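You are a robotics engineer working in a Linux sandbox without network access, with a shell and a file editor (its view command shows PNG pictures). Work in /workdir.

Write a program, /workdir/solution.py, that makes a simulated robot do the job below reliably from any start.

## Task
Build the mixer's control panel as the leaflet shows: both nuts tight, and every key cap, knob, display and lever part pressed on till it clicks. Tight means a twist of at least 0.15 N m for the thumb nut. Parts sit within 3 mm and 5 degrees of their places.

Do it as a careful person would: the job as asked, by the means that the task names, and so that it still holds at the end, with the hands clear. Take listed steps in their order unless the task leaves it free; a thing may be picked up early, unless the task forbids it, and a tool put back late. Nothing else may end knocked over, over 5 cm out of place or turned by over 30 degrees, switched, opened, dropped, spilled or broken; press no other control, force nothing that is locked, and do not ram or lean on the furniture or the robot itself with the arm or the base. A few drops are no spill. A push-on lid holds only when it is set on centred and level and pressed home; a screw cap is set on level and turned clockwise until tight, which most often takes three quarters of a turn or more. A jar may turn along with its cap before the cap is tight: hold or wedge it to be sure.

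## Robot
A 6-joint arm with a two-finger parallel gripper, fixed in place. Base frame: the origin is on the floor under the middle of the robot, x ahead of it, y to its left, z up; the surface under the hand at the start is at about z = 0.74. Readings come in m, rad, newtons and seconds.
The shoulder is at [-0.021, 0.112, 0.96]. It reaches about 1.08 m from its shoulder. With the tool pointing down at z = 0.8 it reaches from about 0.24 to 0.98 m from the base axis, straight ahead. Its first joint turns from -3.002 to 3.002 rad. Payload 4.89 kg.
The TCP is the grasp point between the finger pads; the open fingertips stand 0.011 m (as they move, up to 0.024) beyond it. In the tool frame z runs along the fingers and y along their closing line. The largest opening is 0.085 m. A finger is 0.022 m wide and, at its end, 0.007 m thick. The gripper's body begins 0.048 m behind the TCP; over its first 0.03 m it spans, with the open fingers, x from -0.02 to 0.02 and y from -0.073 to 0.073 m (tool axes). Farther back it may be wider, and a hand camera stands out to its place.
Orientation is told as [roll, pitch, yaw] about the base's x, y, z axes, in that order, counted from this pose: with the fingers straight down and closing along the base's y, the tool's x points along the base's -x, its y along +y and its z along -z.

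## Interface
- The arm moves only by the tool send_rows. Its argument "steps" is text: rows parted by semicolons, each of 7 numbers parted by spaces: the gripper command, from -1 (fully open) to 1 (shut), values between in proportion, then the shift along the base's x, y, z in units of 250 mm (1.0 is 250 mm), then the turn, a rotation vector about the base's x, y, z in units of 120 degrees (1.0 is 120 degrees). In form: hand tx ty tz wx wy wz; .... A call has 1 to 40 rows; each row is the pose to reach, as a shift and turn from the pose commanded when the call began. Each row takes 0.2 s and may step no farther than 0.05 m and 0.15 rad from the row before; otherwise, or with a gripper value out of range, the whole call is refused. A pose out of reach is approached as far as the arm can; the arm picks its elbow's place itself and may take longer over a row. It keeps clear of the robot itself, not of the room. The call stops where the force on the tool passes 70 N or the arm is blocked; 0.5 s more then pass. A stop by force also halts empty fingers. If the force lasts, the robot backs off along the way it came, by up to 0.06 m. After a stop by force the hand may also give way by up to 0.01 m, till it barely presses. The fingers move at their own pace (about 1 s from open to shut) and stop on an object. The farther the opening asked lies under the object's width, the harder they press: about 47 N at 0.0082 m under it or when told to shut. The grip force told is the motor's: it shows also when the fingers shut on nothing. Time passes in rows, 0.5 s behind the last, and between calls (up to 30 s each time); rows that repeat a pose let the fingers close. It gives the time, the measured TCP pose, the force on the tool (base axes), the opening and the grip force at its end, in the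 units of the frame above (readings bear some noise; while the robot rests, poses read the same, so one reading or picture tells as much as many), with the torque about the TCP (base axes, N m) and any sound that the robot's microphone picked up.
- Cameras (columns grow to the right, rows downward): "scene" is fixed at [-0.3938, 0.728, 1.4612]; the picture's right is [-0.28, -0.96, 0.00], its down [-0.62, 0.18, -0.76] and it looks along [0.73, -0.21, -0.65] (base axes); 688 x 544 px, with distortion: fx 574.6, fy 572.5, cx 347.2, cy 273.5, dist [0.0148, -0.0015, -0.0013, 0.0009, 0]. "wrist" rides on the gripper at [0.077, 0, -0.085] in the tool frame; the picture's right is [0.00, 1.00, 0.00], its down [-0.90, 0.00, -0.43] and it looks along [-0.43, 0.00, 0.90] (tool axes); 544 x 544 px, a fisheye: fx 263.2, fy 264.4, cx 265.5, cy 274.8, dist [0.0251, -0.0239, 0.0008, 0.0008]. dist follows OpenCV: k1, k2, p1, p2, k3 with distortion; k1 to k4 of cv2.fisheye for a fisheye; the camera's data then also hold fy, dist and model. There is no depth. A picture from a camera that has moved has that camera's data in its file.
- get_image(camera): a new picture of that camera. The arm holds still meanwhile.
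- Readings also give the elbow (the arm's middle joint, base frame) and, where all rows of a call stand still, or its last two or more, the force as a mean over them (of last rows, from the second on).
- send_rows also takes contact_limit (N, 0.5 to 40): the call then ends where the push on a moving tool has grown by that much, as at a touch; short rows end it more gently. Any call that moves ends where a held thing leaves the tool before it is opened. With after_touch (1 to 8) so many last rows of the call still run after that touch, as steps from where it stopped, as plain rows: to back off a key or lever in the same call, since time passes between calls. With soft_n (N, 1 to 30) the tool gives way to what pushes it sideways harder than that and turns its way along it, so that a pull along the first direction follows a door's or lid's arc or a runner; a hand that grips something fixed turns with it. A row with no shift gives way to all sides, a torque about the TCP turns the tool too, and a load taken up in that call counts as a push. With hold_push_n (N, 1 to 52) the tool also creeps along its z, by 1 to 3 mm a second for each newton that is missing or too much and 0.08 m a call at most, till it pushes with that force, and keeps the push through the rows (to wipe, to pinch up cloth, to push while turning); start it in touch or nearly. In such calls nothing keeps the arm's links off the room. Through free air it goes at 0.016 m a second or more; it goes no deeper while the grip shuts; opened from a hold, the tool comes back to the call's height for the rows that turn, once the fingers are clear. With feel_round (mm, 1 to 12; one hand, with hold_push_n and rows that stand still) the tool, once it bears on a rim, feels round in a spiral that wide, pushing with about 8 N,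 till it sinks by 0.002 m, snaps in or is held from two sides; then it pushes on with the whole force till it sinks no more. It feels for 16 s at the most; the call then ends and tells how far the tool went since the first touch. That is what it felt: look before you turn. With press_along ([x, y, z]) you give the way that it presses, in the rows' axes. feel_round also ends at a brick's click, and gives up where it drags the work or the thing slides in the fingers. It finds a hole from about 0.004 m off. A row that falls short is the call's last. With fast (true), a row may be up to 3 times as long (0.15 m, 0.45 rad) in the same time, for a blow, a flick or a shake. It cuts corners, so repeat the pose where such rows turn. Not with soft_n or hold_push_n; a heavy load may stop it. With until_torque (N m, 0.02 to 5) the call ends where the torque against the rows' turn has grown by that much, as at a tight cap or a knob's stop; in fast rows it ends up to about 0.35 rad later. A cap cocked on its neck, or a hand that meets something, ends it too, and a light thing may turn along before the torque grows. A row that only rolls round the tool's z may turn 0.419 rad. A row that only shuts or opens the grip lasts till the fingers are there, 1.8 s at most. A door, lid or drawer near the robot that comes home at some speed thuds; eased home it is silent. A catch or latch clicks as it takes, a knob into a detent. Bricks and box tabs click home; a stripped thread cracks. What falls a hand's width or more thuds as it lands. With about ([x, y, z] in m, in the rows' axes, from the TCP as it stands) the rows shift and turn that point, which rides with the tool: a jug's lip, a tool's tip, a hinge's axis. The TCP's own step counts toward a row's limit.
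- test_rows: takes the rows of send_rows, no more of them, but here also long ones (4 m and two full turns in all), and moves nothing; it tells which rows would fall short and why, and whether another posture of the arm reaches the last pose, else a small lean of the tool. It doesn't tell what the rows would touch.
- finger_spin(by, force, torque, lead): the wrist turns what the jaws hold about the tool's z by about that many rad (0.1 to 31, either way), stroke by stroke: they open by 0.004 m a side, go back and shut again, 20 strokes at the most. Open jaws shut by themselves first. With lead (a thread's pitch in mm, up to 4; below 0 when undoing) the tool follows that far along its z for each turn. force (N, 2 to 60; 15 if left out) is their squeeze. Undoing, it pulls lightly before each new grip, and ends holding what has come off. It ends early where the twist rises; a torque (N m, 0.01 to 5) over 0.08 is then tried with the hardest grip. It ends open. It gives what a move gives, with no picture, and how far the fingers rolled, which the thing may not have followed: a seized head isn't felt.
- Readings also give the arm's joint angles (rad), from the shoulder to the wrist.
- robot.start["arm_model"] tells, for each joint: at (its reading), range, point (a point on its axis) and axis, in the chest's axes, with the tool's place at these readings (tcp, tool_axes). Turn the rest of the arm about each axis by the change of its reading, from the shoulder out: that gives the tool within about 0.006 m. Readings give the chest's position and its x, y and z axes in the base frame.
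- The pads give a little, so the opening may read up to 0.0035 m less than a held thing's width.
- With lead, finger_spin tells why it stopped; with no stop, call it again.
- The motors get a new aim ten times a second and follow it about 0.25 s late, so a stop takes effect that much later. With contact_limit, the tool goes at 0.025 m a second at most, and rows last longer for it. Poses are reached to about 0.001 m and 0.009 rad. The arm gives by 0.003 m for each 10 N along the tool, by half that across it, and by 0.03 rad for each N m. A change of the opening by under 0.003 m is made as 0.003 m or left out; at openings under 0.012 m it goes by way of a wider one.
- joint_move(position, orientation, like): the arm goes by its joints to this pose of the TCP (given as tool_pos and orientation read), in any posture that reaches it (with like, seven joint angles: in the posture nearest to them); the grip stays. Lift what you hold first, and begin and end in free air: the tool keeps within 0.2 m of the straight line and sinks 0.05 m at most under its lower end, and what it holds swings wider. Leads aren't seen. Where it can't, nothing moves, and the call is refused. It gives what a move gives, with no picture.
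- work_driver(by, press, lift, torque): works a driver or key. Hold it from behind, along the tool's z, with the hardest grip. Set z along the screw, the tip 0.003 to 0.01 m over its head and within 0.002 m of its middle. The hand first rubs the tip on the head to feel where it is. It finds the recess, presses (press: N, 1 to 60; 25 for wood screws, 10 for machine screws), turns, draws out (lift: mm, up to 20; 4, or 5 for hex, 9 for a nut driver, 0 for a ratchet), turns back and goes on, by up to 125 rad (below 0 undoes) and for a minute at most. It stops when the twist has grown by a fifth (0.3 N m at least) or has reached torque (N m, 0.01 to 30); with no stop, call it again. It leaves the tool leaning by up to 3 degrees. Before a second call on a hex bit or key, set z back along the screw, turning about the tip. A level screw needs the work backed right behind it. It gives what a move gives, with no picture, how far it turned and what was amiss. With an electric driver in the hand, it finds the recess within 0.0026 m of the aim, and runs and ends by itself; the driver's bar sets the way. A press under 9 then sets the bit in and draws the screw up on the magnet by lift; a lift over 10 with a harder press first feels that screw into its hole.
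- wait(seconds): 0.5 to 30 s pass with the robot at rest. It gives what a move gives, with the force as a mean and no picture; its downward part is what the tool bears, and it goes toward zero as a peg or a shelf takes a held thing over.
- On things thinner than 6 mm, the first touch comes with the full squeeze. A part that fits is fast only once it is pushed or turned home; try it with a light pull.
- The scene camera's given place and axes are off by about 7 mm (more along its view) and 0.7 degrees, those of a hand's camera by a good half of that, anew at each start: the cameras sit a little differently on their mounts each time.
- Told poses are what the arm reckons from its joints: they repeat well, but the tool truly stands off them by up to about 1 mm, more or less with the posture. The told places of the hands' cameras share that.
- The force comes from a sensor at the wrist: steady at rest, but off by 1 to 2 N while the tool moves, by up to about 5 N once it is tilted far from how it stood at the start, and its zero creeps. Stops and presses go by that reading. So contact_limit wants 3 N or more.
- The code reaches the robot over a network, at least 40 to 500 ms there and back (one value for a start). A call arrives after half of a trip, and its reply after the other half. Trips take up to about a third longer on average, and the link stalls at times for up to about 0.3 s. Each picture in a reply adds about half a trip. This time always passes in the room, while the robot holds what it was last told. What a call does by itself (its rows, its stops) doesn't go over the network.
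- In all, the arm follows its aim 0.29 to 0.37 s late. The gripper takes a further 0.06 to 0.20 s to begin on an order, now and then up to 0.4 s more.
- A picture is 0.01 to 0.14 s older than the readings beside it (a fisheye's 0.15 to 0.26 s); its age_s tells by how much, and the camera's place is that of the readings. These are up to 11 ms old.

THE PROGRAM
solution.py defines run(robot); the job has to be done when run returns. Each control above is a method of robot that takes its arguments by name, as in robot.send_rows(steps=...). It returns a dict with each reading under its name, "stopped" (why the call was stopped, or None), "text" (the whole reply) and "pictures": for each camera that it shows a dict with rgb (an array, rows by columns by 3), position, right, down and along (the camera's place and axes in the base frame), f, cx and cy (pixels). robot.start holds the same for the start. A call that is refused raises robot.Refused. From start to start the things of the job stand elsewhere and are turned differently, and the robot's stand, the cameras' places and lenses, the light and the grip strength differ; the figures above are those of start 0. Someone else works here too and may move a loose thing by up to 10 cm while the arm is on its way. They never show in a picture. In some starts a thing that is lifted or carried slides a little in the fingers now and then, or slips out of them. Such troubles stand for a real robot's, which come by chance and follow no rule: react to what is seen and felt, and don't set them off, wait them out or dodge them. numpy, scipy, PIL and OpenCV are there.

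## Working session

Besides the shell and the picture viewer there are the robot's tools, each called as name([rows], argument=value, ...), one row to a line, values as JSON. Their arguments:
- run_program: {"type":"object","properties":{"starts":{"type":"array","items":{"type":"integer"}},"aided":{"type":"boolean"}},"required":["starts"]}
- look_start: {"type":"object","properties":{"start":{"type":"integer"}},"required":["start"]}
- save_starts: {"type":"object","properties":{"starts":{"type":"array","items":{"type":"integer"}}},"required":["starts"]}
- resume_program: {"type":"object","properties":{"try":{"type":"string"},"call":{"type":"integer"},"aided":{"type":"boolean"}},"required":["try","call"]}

Start 0 reads:
time: 0.0
tool_pos: [0.353, 0.3791, 1.0046]
orientation: [0.0, 0.0, 0.0]
wrist_force: [0.0, 0.0, 0.0]
moment: [0.0, 0.0, 0.0]
grip_width: 0.0851
finger_force: 0.0
joint angles: [0.63, -0.016, 0.0, 1.948, 1.93, 1.571, 0.63]
elbow: [0.0499, 0.002, 1.385]
chest position: [0.0001, -0.0001, 0.96]
chest axes: [[1.0, 0.0, 0.0], [0.0, 1.0, 0.0], [0.0, 0.0, 1.0]]
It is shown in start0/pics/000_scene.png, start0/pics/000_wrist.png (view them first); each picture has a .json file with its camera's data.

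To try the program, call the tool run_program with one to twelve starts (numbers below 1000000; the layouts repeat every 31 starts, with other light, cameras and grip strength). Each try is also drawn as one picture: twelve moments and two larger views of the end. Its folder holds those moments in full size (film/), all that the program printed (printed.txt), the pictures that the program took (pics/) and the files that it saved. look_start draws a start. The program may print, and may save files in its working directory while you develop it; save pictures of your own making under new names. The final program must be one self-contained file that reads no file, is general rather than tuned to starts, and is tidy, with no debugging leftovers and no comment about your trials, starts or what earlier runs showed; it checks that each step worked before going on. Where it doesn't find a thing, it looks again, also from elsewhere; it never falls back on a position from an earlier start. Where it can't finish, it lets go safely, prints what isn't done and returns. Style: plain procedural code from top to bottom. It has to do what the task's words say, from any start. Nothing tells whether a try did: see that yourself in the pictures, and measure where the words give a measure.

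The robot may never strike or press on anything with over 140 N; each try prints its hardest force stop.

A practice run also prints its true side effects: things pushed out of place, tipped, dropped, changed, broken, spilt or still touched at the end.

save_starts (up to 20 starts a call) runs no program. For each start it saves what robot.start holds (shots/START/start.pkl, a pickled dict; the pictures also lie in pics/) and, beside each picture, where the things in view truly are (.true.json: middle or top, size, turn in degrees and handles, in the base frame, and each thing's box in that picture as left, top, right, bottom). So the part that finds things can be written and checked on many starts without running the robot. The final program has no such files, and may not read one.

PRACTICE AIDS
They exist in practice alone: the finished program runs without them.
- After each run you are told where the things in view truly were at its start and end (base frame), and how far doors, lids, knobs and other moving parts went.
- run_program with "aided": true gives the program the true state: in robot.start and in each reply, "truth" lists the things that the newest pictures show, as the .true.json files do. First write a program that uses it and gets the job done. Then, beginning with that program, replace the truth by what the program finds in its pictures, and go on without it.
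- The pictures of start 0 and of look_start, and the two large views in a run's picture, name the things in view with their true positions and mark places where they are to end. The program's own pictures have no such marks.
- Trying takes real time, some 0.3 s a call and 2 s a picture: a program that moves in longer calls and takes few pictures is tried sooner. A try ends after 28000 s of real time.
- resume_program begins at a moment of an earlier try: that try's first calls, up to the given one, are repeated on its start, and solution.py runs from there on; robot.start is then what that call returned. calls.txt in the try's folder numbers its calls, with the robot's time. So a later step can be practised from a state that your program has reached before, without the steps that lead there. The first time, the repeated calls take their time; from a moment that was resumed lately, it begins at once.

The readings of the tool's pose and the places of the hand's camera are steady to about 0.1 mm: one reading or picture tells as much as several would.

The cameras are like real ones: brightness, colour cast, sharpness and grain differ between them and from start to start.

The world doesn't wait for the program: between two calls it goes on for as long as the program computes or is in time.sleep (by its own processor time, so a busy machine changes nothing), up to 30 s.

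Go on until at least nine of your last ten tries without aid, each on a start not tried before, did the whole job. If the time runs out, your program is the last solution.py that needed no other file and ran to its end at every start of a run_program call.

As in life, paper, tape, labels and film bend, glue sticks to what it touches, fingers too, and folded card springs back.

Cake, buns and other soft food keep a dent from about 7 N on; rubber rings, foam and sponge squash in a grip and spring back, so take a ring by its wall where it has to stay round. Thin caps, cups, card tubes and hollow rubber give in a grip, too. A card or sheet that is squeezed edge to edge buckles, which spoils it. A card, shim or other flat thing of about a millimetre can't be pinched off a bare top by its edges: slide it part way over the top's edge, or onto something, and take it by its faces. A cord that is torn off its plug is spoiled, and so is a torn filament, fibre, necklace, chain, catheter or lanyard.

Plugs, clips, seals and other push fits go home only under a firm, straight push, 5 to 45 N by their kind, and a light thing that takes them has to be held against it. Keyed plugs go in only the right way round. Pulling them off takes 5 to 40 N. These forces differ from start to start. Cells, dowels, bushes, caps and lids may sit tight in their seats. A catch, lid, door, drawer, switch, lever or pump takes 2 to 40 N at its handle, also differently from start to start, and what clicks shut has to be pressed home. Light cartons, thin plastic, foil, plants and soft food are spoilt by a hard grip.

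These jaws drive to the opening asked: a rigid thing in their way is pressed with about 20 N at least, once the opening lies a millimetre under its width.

```bash
cd /workdir; ls -laR . | head -50; cat start0/pics/*.json; nproc; free -g; python3 -c "import cv2, scipy, numpy; print(cv2.__version__, scipy.__version__, numpy.__version__)"; pip list 2>/dev/null
```

```text
.:
total 16
drwxr-xr-x  4 agent agent 4096 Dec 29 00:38 .
drwxr-xr-x 22 root  root  4096 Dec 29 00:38 ..
drwxr-xr-x  2 agent agent 4096 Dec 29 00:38 pics
drwxr-xr-x  3 agent agent 4096 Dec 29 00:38 start0

./pics:
total 8
drwxr-xr-x 2 agent agent 4096 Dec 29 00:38 .
drwxr-xr-x 4 agent agent 4096 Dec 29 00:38 ..

./start0:
total 12
drwxr-xr-x 3 agent agent 4096 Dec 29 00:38 .
drwxr-xr-x 4 agent agent 4096 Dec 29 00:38 ..
drwxr-xr-x 2 agent agent 4096 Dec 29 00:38 pics

./start0/pics:
total 1044
drwxr-xr-x 2 agent agent   4096 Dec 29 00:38 .
drwxr-xr-x 3 agent agent   4096 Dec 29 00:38 ..
-rw-r--r-- 1 agent agent    278 Jan  1  1970 000_scene.json
-rw-r--r-- 1 agent agent 613735 Jan  1  1970 000_scene.png
-rw-r--r-- 1 agent agent    270 Jan  1  1970 000_wrist.json
-rw-r--r-- 1 agent agent 436569 Jan  1  1970 000_wrist.png
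{"position": [-0.3938, 0.728, 1.4612], "right": [-0.2806, -0.9598, 0.0], "down": [-0.6233, 0.1822, -0.7605], "along": [0.7299, -0.2134, -0.6494], "f": 574.6, "cx": 347.2, "cy": 273.5, "fy": 572.5, "dist": [0.0148, -0.0015, -0.0013, 0.0009, 0], "model": "radial", "age_s": 0.035}{"position": [0.2753, 0.3786, 1.0905], "right": [0.0008, 1.0, -0.0028], "down": [0.9033, 0.0005, 0.429], "along": [0.429, -0.0028, -0.9033], "f": 263.2, "cx": 265.5, "cy": 274.8, "fy": 264.4, "dist": [0.0251, -0.0239, 0.0008, 0.0008], "model": "fisheye", "age_s": 0.218}2
               total        used        free      shared  buff/cache   available
Mem:               3           0           3           0           0           3
Swap:              0           0           0
4.12.0 1.16.1 2.3.5
```

View /workdir/start0/pics/000_scene.png

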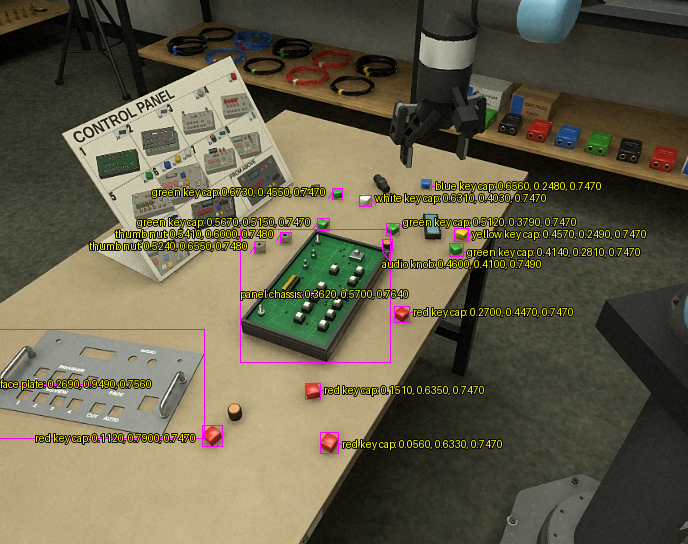

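View /workdir/start0/pics/000_wrist.png

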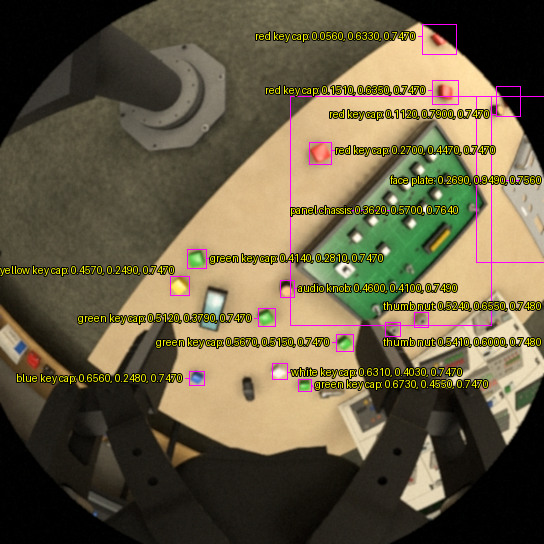

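save_starts(starts=[0,1,2,3,4,5,6,7,8,9,10,11,12,13,14,15,16,17,18,19])

```text
shots/0: start.pkl, pics/000_scene.true.json, pics/000_wrist.true.json
shots/1: start.pkl, pics/000_scene.true.json, pics/000_wrist.true.json
shots/2: start.pkl, pics/000_scene.true.json, pics/000_wrist.true.json
shots/3: start.pkl, pics/000_scene.true.json, pics/000_wrist.true.json
shots/4: start.pkl, pics/000_scene.true.json, pics/000_wrist.true.json
shots/5: start.pkl, pics/000_scene.true.json, pics/000_wrist.true.json
shots/6: start.pkl, pics/000_scene.true.json, pics/000_wrist.true.json
shots/7: start.pkl, pics/000_scene.true.json, pics/000_wrist.true.json
shots/8: start.pkl, pics/000_scene.true.json, pics/000_wrist.true.json
shots/9: start.pkl, pics/000_scene.true.json, pics/000_wrist.true.json
shots/10: start.pkl, pics/000_scene.true.json, pics/000_wrist.true.json
shots/11: start.pkl, pics/000_scene.true.json, pics/000_wrist.true.json
shots/12: start.pkl, pics/000_scene.true.json, pics/000_wrist.true.json
shots/13: start.pkl, pics/000_scene.true.json, pics/000_wrist.true.json
shots/14: start.pkl, pics/000_scene.true.json, pics/000_wrist.true.json
shots/15: start.pkl, pics/000_scene.true.json, pics/000_wrist.true.json
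shots/16: start.pkl, pics/000_scene.true.json, pics/000_wrist.true.json
shots/17: start.pkl, pics/000_scene.true.json, pics/000_wrist.true.json
shots/18: start.pkl, pics/000_scene.true.json, pics/000_wrist.true.json
shots/19: start.pkl, pics/000_scene.true.json, pics/000_wrist.true.json
```

look_start(start=1)

```text
time: 0.0
tool_pos: [0.0406, 0.5526, 1.031]
orientation: [0.0, 0.0, 0.002]
wrist_force: [0.0, 0.0, 0.0]
moment: [0.0, 0.0, 0.0]
grip_width: 0.0852
finger_force: 0.0
joint angles: [1.361, 0.14, 0.0, 1.709, 1.85, 1.571, 1.36]
elbow: [0.066, 0.0591, 1.381]
chest position: [-0.0001, 0.0001, 0.96]
chest axes: [[1.0, 0.0, 0.0], [0.0, 1.0, 0.0], [0.0, 0.0, 1.0]]
pictures: runs/002_start1/pics/000_scene.png, runs/002_start1/pics/000_wrist.png
```

```bash
cd /workdir; ls -R shots/0 runs; cat shots/0/pics/000_scene.true.json; echo; cat shots/0/pics/000_wrist.true.json; python3 -c "
import pickle
d=pickle.load(open('shots/0/start.pkl','rb'))
for k,v in d.items():
    if k=='pictures':
        for c,p in v.items():
            print(c,{a:(b if a!='rgb' else b.shape) for a,b in p.items()})
    else: print(k,v)
"
```

```text
runs:
002_start1

runs/002_start1:
pics

runs/002_start1/pics:
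000_scene.json
000_scene.png
000_wrist.json
000_wrist.png

shots/0:
pics
start.pkl

shots/0/pics:
000_scene.json
000_scene.png
000_scene.true.json
000_wrist.json
000_wrist.png
000_wrist.true.json
{"time_s": 0.0, "things": [{"name": "panel chassis", "centre": [0.362, 0.57, 0.764], "size": [0.28, 0.16, 0.048], "yaw": -40.0, "tilt": 0, "foot_top_z": [0.74, 0.788], "box": [240, 229, 390, 362]}, {"name": "face plate", "centre": [0.269, 0.949, 0.756], "size": [0.28, 0.16, 0.032], "yaw": -117.0, "tilt": 0, "foot_top_z": [0.74, 0.772], "box": [-2, 329, 204, 438]}, {"name": "thumb nut", "centre": [0.541, 0.6, 0.748], "size": [0.022, 0.022, 0.016], "yaw": -76.0, "tilt": 0, "foot_top_z": [0.74, 0.756], "box": [280, 232, 291, 243]}, {"name": "thumb nut", "centre": [0.524, 0.655, 0.748], "size": [0.022, 0.022, 0.016], "yaw": -71.0, "tilt": 0, "foot_top_z": [0.74, 0.756], "box": [254, 241, 265, 253]}, {"name": "red key cap", "centre": [0.056, 0.633, 0.747], "size": [0.02, 0.02, 0.015], "yaw": 42.0, "tilt": 0, "foot_top_z": [0.74, 0.755], "box": [320, 432, 338, 453]}, {"name": "red key cap", "centre": [0.27, 0.447, 0.747], "size": [0.02, 0.02, 0.015], "yaw": 120.0, "tilt": 0, "foot_top_z": [0.74, 0.755], "box": [394, 306, 409, 322]}, {"name": "red key cap", "centre": [0.151, 0.635, 0.747], "size": [0.02, 0.02, 0.015], "yaw": 89.0, "tilt": 0, "foot_top_z": [0.74, 0.755], "box": [305, 383, 320, 399]}, {"name": "red key cap", "centre": [0.112, 0.79, 0.747], "size": [0.02, 0.02, 0.015], "yaw": 123.0, "tilt": 0, "foot_top_z": [0.74, 0.755], "box": [202, 425, 222, 446]}, {"name": "green key cap", "centre": [0.414, 0.281, 0.747], "size": [0.02, 0.02, 0.015], "yaw": -167.0, "tilt": 0, "foot_top_z": [0.74, 0.755], "box": [449, 243, 463, 256]}, {"name": "green key cap", "centre": [0.673, 0.455,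 0.747], "size": [0.02, 0.02, 0.015], "yaw": 90.0, "tilt": 0, "foot_top_z": [0.74, 0.755], "box": [332, 188, 342, 199]}, {"name": "green key cap", "centre": [0.512, 0.379, 0.747], "size": [0.02, 0.02, 0.015], "yaw": 119.0, "tilt": 0, "foot_top_z": [0.74, 0.755], "box": [386, 223, 399, 235]}, {"name": "green key cap", "centre": [0.567, 0.515, 0.747], "size": [0.02, 0.02, 0.015], "yaw": 45.0, "tilt": 0, "foot_top_z": [0.74, 0.755], "box": [317, 218, 329, 230]}, {"name": "white key cap", "centre": [0.631, 0.403, 0.747], "size": [0.02, 0.02, 0.015], "yaw": 46.0, "tilt": 0, "foot_top_z": [0.74, 0.755], "box": [359, 195, 371, 206]}, {"name": "yellow key cap", "centre": [0.457, 0.249, 0.747], "size": [0.02, 0.02, 0.015], "yaw": -142.0, "tilt": 0, "foot_top_z": [0.74, 0.755], "box": [454, 228, 468, 241]}, {"name": "blue key cap", "centre": [0.656, 0.248, 0.747], "size": [0.02, 0.02, 0.015], "yaw": -125.0, "tilt": 0, "foot_top_z": [0.74, 0.755], "box": [421, 179, 431, 189]}, {"name": "audio knob", "centre": [0.46, 0.41, 0.749], "size": [0.019, 0.019, 0.018], "yaw": 94.0, "tilt": 0, "foot_top_z": [0.74, 0.758], "box": [382, 239, 392, 251]}]}
{"time_s": 0.0, "things": [{"name": "panel chassis", "centre": [0.362, 0.57, 0.764], "size": [0.28, 0.16, 0.048], "yaw": -40.0, "tilt": 0, "foot_top_z": [0.74, 0.788], "box": [290, 96, 491, 325]}, {"name": "face plate", "centre": [0.269, 0.949, 0.756], "size": [0.28, 0.16, 0.032], "yaw": -117.0, "tilt": 0, "foot_top_z": [0.74, 0.772], "box": [476, 96, 563, 262]}, {"name": "thumb nut", "centre": [0.541, 0.6, 0.748], "size": [0.022, 0.022, 0.016], "yaw": -76.0, "tilt": 0, "foot_top_z": [0.74, 0.756], "box": [385, 322, 400, 336]}, {"name": "thumb nut", "centre": [0.524, 0.655, 0.748], "size": [0.022, 0.022, 0.016], "yaw": -71.0, "tilt": 0, "foot_top_z":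 [0.74, 0.756], "box": [414, 312, 428, 327]}, {"name": "red key cap", "centre": [0.056, 0.633, 0.747], "size": [0.02, 0.02, 0.015], "yaw": 42.0, "tilt": 0, "foot_top_z": [0.74, 0.755], "box": [422, 24, 456, 54]}, {"name": "red key cap", "centre": [0.27, 0.447, 0.747], "size": [0.02, 0.02, 0.015], "yaw": 120.0, "tilt": 0, "foot_top_z": [0.74, 0.755], "box": [309, 142, 331, 164]}, {"name": "red key cap", "centre": [0.151, 0.635, 0.747], "size": [0.02, 0.02, 0.015], "yaw": 89.0, "tilt": 0, "foot_top_z": [0.74, 0.755], "box": [432, 80, 458, 104]}, {"name": "red key cap", "centre": [0.112, 0.79, 0.747], "size": [0.02, 0.02, 0.015], "yaw": 123.0, "tilt": 0, "foot_top_z": [0.74, 0.755], "box": [496, 86, 520, 116]}, {"name": "green key cap", "centre": [0.414, 0.281, 0.747], "size": [0.02, 0.02, 0.015], "yaw": -167.0, "tilt": 0, "foot_top_z": [0.74, 0.755], "box": [187, 249, 206, 268]}, {"name": "green key cap", "centre": [0.673, 0.455, 0.747], "size": [0.02, 0.02, 0.015], "yaw": 90.0, "tilt": 0, "foot_top_z": [0.74, 0.755], "box": [298, 379, 311, 391]}, {"name": "green key cap", "centre": [0.512, 0.379, 0.747], "size": [0.02, 0.02, 0.015], "yaw": 119.0, "tilt": 0, "foot_top_z": [0.74, 0.755], "box": [258, 308, 275, 326]}, {"name": "green key cap", "centre": [0.567, 0.515, 0.747], "size": [0.02, 0.02, 0.015], "yaw": 45.0, "tilt": 0, "foot_top_z": [0.74, 0.755], "box": [336, 334, 353, 351]}, {"name": "white key cap", "centre": [0.631, 0.403, 0.747], "size": [0.02, 0.02, 0.015], "yaw": 46.0, "tilt": 0, "foot_top_z": [0.74, 0.755], "box": [272, 363, 287, 379]}, {"name": "yellow key cap", "centre": [0.457, 0.249, 0.747], "size": [0.02, 0.02, 0.015], "yaw": -142.0, "tilt": 0, "foot_top_z": [0.74, 0.755], "box": [170, 276, 189, 295]}, {"name": "blue key cap", "centre": [0.656, 0.248, 0.747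], "size": [0.02, 0.02, 0.015], "yaw": -125.0, "tilt": 0, "foot_top_z": [0.74, 0.755], "box": [189, 371, 204, 385]}, {"name": "audio knob", "centre": [0.46, 0.41, 0.749], "size": [0.019, 0.019, 0.018], "yaw": 94.0, "tilt": 0, "foot_top_z": [0.74, 0.758], "box": [280, 280, 294, 297]}]}stopped None
text time: 0.0
tool_pos: [0.353, 0.3791, 1.0046]
orientation: [0.0, 0.0, 0.0]
wrist_force: [0.0, 0.0, 0.0]
moment: [0.0, 0.0, 0.0]
grip_width: 0.0851
finger_force: 0.0
joint angles: [0.63, -0.016, 0.0, 1.948, 1.93, 1.571, 0.63]
elbow: [0.0499, 0.002, 1.385]
chest position: [0.0001, -0.0001, 0.96]
chest axes: [[1.0, 0.0, 0.0], [0.0, 1.0, 0.0], [0.0, 0.0, 1.0]]
time 0.0
tool_pos [0.353, 0.3791, 1.0046]
orientation [0.0, 0.0, 0.0]
wrist_force [0.0, 0.0, 0.0]
moment [0.0, 0.0, 0.0]
grip_width 0.0851
finger_force 0.0
joint angles [0.63, -0.016, 0.0, 1.948, 1.93, 1.571, 0.63]
elbow [0.0499, 0.002, 1.385]
chest position [0.0001, -0.0001, 0.96]
chest axes [[1.0, 0.0, 0.0], [0.0, 1.0, 0.0], [0.0, 0.0, 1.0]]
scene {'position': array([-0.3938,  0.728 ,  1.4612]), 'right': array([-0.2806, -0.9598,  0.    ]), 'down': array([-0.6233,  0.1822, -0.7605]), 'along': array([ 0.7299, -0.2134, -0.6494]), 'f': 574.6, 'cx': 347.2, 'cy': 273.5, 'fy': 572.5, 'dist': array([ 0.0148, -0.0015, -0.0013,  0.0009,  0.    ]), 'model': 'radial', 'age_s': 0.035, 'rgb': (544, 688, 3)}
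wrist {'position': array([0.2753, 0.3786, 1.0905]), 'right': array([ 8.0e-04,  1.0e+00, -2.8e-03]), 'down': array([9.033e-01, 5.000e-04, 4.290e-01]), 'along': array([ 0.429 , -0.0028, -0.9033]), 'f': 263.2, 'cx': 265.5, 'cy': 274.8, 'fy': 264.4, 'dist': array([ 0.0251, -0.0239,  0.0008,  0.0008]), 'model': 'fisheye', 'age_s': 0.218, 'rgb': (544, 544, 3)}
arm_model {'at': [0.62937, -0.01571, 0.0, 1.94709, 1.93086, 1.57097, 0.62954], 'range': [[-2.96706, 2.96706], [-1.65806, 1.95477], [0.0, 0.0], [0.03491, 2.86234], [-1.15192, 4.76475], [-2.96706, 2.96706], [-3.05433, 3.05433]], 'point': [[0.06, 0.0, 0.0], [-0.0212, 0.1116, 0.0], [-0.0212, 0.1116, 0.0], [0.0505, 0.0017, 0.4249], [0.347, 0.2176, 0.2867], [0.2722, 0.3203, 0.2867], [0.353, 0.3791, 0.1866]], 'axis': [[0.0, 0.0, 1.0], [-0.5886, 0.8084, 0.0], [0.0, 0.0, 0.0], [-0.5886, 0.8084, 0.0], [0.5886, -0.8084, 0.0], [-0.8084, -0.5886, 0.0005], [-0.0003, -0.0004, -1.0]], 'slides': [False, False, False, False, False, False, False], 'tcp': [0.353, 0.3791, 0.0446], 'tool_axes': [[-1.0, 0.0002, 0.0003], [0.0002, 1.0, -0.0004], [-0.0003, -0.0004, -1.0]]}
```

View /workdir/runs/002_start1/pics/000_scene.png

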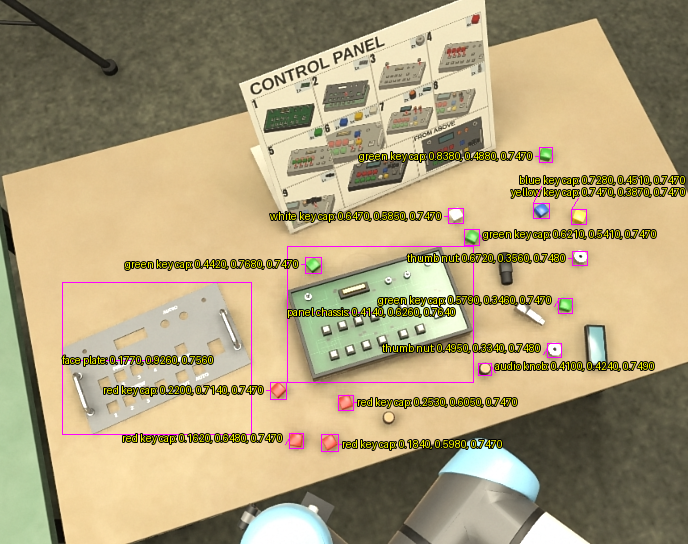

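View /workdir/runs/002_start1/pics/000_wrist.png

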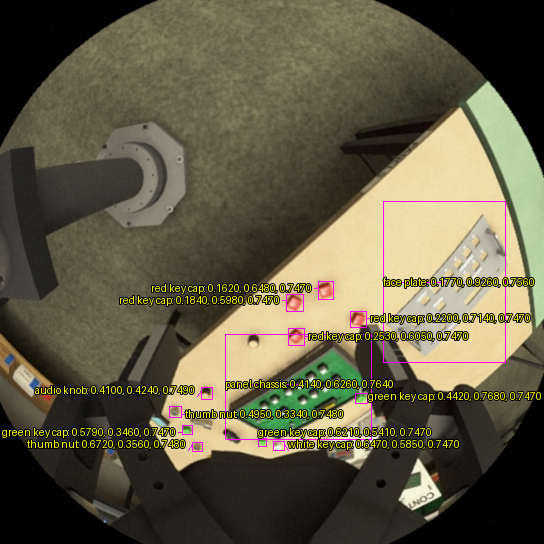

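save_starts(starts=[20,21,22,23,24,25,26,27,28,29,30])

```text
shots/20: start.pkl, pics/000_scene.true.json, pics/000_wrist.true.json
shots/21: start.pkl, pics/000_scene.true.json, pics/000_wrist.true.json
shots/22: start.pkl, pics/000_scene.true.json, pics/000_wrist.true.json
shots/23: start.pkl, pics/000_scene.true.json, pics/000_wrist.true.json
shots/24: start.pkl, pics/000_scene.true.json, pics/000_wrist.true.json
shots/25: start.pkl, pics/000_scene.true.json, pics/000_wrist.true.json
shots/26: start.pkl, pics/000_scene.true.json, pics/000_wrist.true.json
shots/27: start.pkl, pics/000_scene.true.json, pics/000_wrist.true.json
shots/28: start.pkl, pics/000_scene.true.json, pics/000_wrist.true.json
shots/29: start.pkl, pics/000_scene.true.json, pics/000_wrist.true.json
shots/30: start.pkl, pics/000_scene.true.json, pics/000_wrist.true.json
```

```bash
cd /workdir; mkdir -p tmp; cat > tmp/mont.py <<'E'
import pickle,cv2,numpy as np,json
for k in range(0,20,6):
    ims=[]
    for s in range(k,k+6):
        try: d=pickle.load(open(f'shots/{s}/start.pkl','rb'))
        except: ims.append(np.zeros((544,688,3),np.uint8)); continue
        im=d['pictures']['scene']['rgb'][:,:,::-1].copy()
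        print(s,im.shape,d['pictures']['scene']['position'],d['pictures']['scene']['f'],d['tool_pos'],d['orientation'],d['pictures']['wrist']['rgb'].shape,d['pictures']['wrist']['f'])
        im=cv2.resize(im,(688,544))
        cv2.putText(im,str(s),(10,30),0,1,(0,255,255),2)
        ims.append(im)
    cv2.imwrite(f'tmp/m{k}.png',np.vstack([np.hstack(ims[:3]),np.hstack(ims[3:])]))
E
python3 tmp/mont.py
```

```text
0 (544, 688, 3) [-0.3938  0.728   1.4612] 574.6 [0.353, 0.3791, 1.0046] [0.0, 0.0, 0.0] (544, 544, 3) 263.2
1 (544, 688, 3) [0.077  0.5187 1.9285] 712.0 [0.0406, 0.5526, 1.031] [0.0, 0.0, 0.002] (544, 544, 3) 263.2
2 (544, 688, 3) [0.4231 0.3059 1.9181] 600.6 [0.5556, 0.0683, 0.9957] [0.0, 0.002, 0.0] (544, 544, 3) 263.2
3 (544, 688, 3) [0.2385 0.4398 1.8611] 676.4 [0.1957, 0.559, 1.0168] [0.0, 0.0, 0.0] (544, 544, 3) 263.2
4 (544, 688, 3) [0.0598 0.329  1.8357] 611.3 [0.4994, 0.2332, 1.0168] [0.0, -0.004, -0.002] (544, 544, 3) 263.2
5 (544, 688, 3) [ 0.4488 -0.1694  1.7215] 707.1 [0.1626, 0.5605, 1.0091] [-0.002, 0.0, 0.0] (544, 544, 3) 263.2
6 (544, 688, 3) [0.2194 0.2484 1.8877] 670.2 [0.5121, 0.2276, 0.9926] [0.0, 0.002, 0.002] (544, 544, 3) 263.2
7 (544, 688, 3) [0.2853 0.2291 1.8552] 620.1 [-0.0114, 0.5062, 1.0869] [-0.002, 0.0, 0.0] (544, 544, 3) 263.2
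8 (544, 688, 3) [0.6275 0.118  1.7663] 583.3 [0.2511, 0.5508, 1.0682] [0.0, 0.0, 0.0] (544, 544, 3) 263.2
9 (544, 688, 3) [ 0.4624 -0.2193  1.5254] 596.2 [0.3204, 0.4175, 1.0765] [0.001, 0.0, 0.0] (544, 544, 3) 263.2
10 (544, 688, 3) [ 0.4699 -0.0548  1.646 ] 635.5 [0.2478, 0.5558, 1.0692] [0.0, 0.0, 0.0] (544, 544, 3) 263.2
11 (544, 688, 3) [0.3805 0.3632 1.9183] 600.2 [0.5844, 0.0299, 1.0549] [0.0, 0.0, 0.002] (544, 544, 3) 263.2
12 (544, 688, 3) [0.2015 0.4137 1.8811] 596.8 [0.5453, 0.1285, 0.9876] [-0.002, 0.0, 0.002] (544, 544, 3) 263.2
13 (544, 688, 3) [-0.5219  0.8165  1.1431] 680.5 [0.5807, 0.1789, 1.0758] [0.0, 0.0, 0.0] (544, 544, 3) 263.2
14 (544, 688, 3) [0.4407 0.2513 1.8716] 599.6 [0.5993, 0.0589, 1.0653] [0.0, 0.0, 0.0] (544, 544, 3) 263.2
15 (544, 688, 3) [0.2101 0.4521 1.888 ] 602.5 [0.5076, 0.2262, 1.0547] [0.0, 0.002, 0.0] (544, 544, 3) 263.2
16 (544, 688, 3) [0.1601 0.3207 2.1444] 723.5 [0.2964, 0.5459, 1.0195] [-0.002, 0.0, 0.002] (544, 544, 3) 263.2
17 (544, 688, 3) [0.4256 0.1644 2.1207] 723.5 [0.0878, 0.5648, 1.0919] [0.002, 0.0, -0.002] (544, 544, 3) 263.2
18 (544, 688, 3) [ 0.9081 -0.2752  1.1925] 612.1 [0.5304, 0.1809, 1.0013] [0.0, 0.0, 0.0] (544, 544, 3) 263.2
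19 (544, 688, 3) [-0.3538  0.3685  1.4682] 647.1 [0.5756, 0.0657, 1.0659] [0.004, 0.001, 0.0] (544, 544, 3) 263.2
20 (544, 688, 3) [ 0.36   -0.2566  1.5847] 636.9 [0.3149, 0.4629, 1.0424] [0.0, 0.0, 0.0] (544, 544, 3) 263.2
21 (544, 688, 3) [0.3403 0.3131 1.9004] 614.9 [0.0383, 0.4708, 1.0706] [0.0, 0.0, 0.0] (544, 544, 3) 263.2
22 (544, 688, 3) [ 0.7924 -0.017   1.5948] 587.9 [0.0295, 0.5, 1.0358] [0.0, 0.0, 0.0] (544, 544, 3) 263.2
23 (544, 688, 3) [0.4484 0.1766 1.7967] 601.8 [0.2752, 0.3719, 1.0621] [0.0, 0.002, -0.003] (544, 544, 3) 263.2
```

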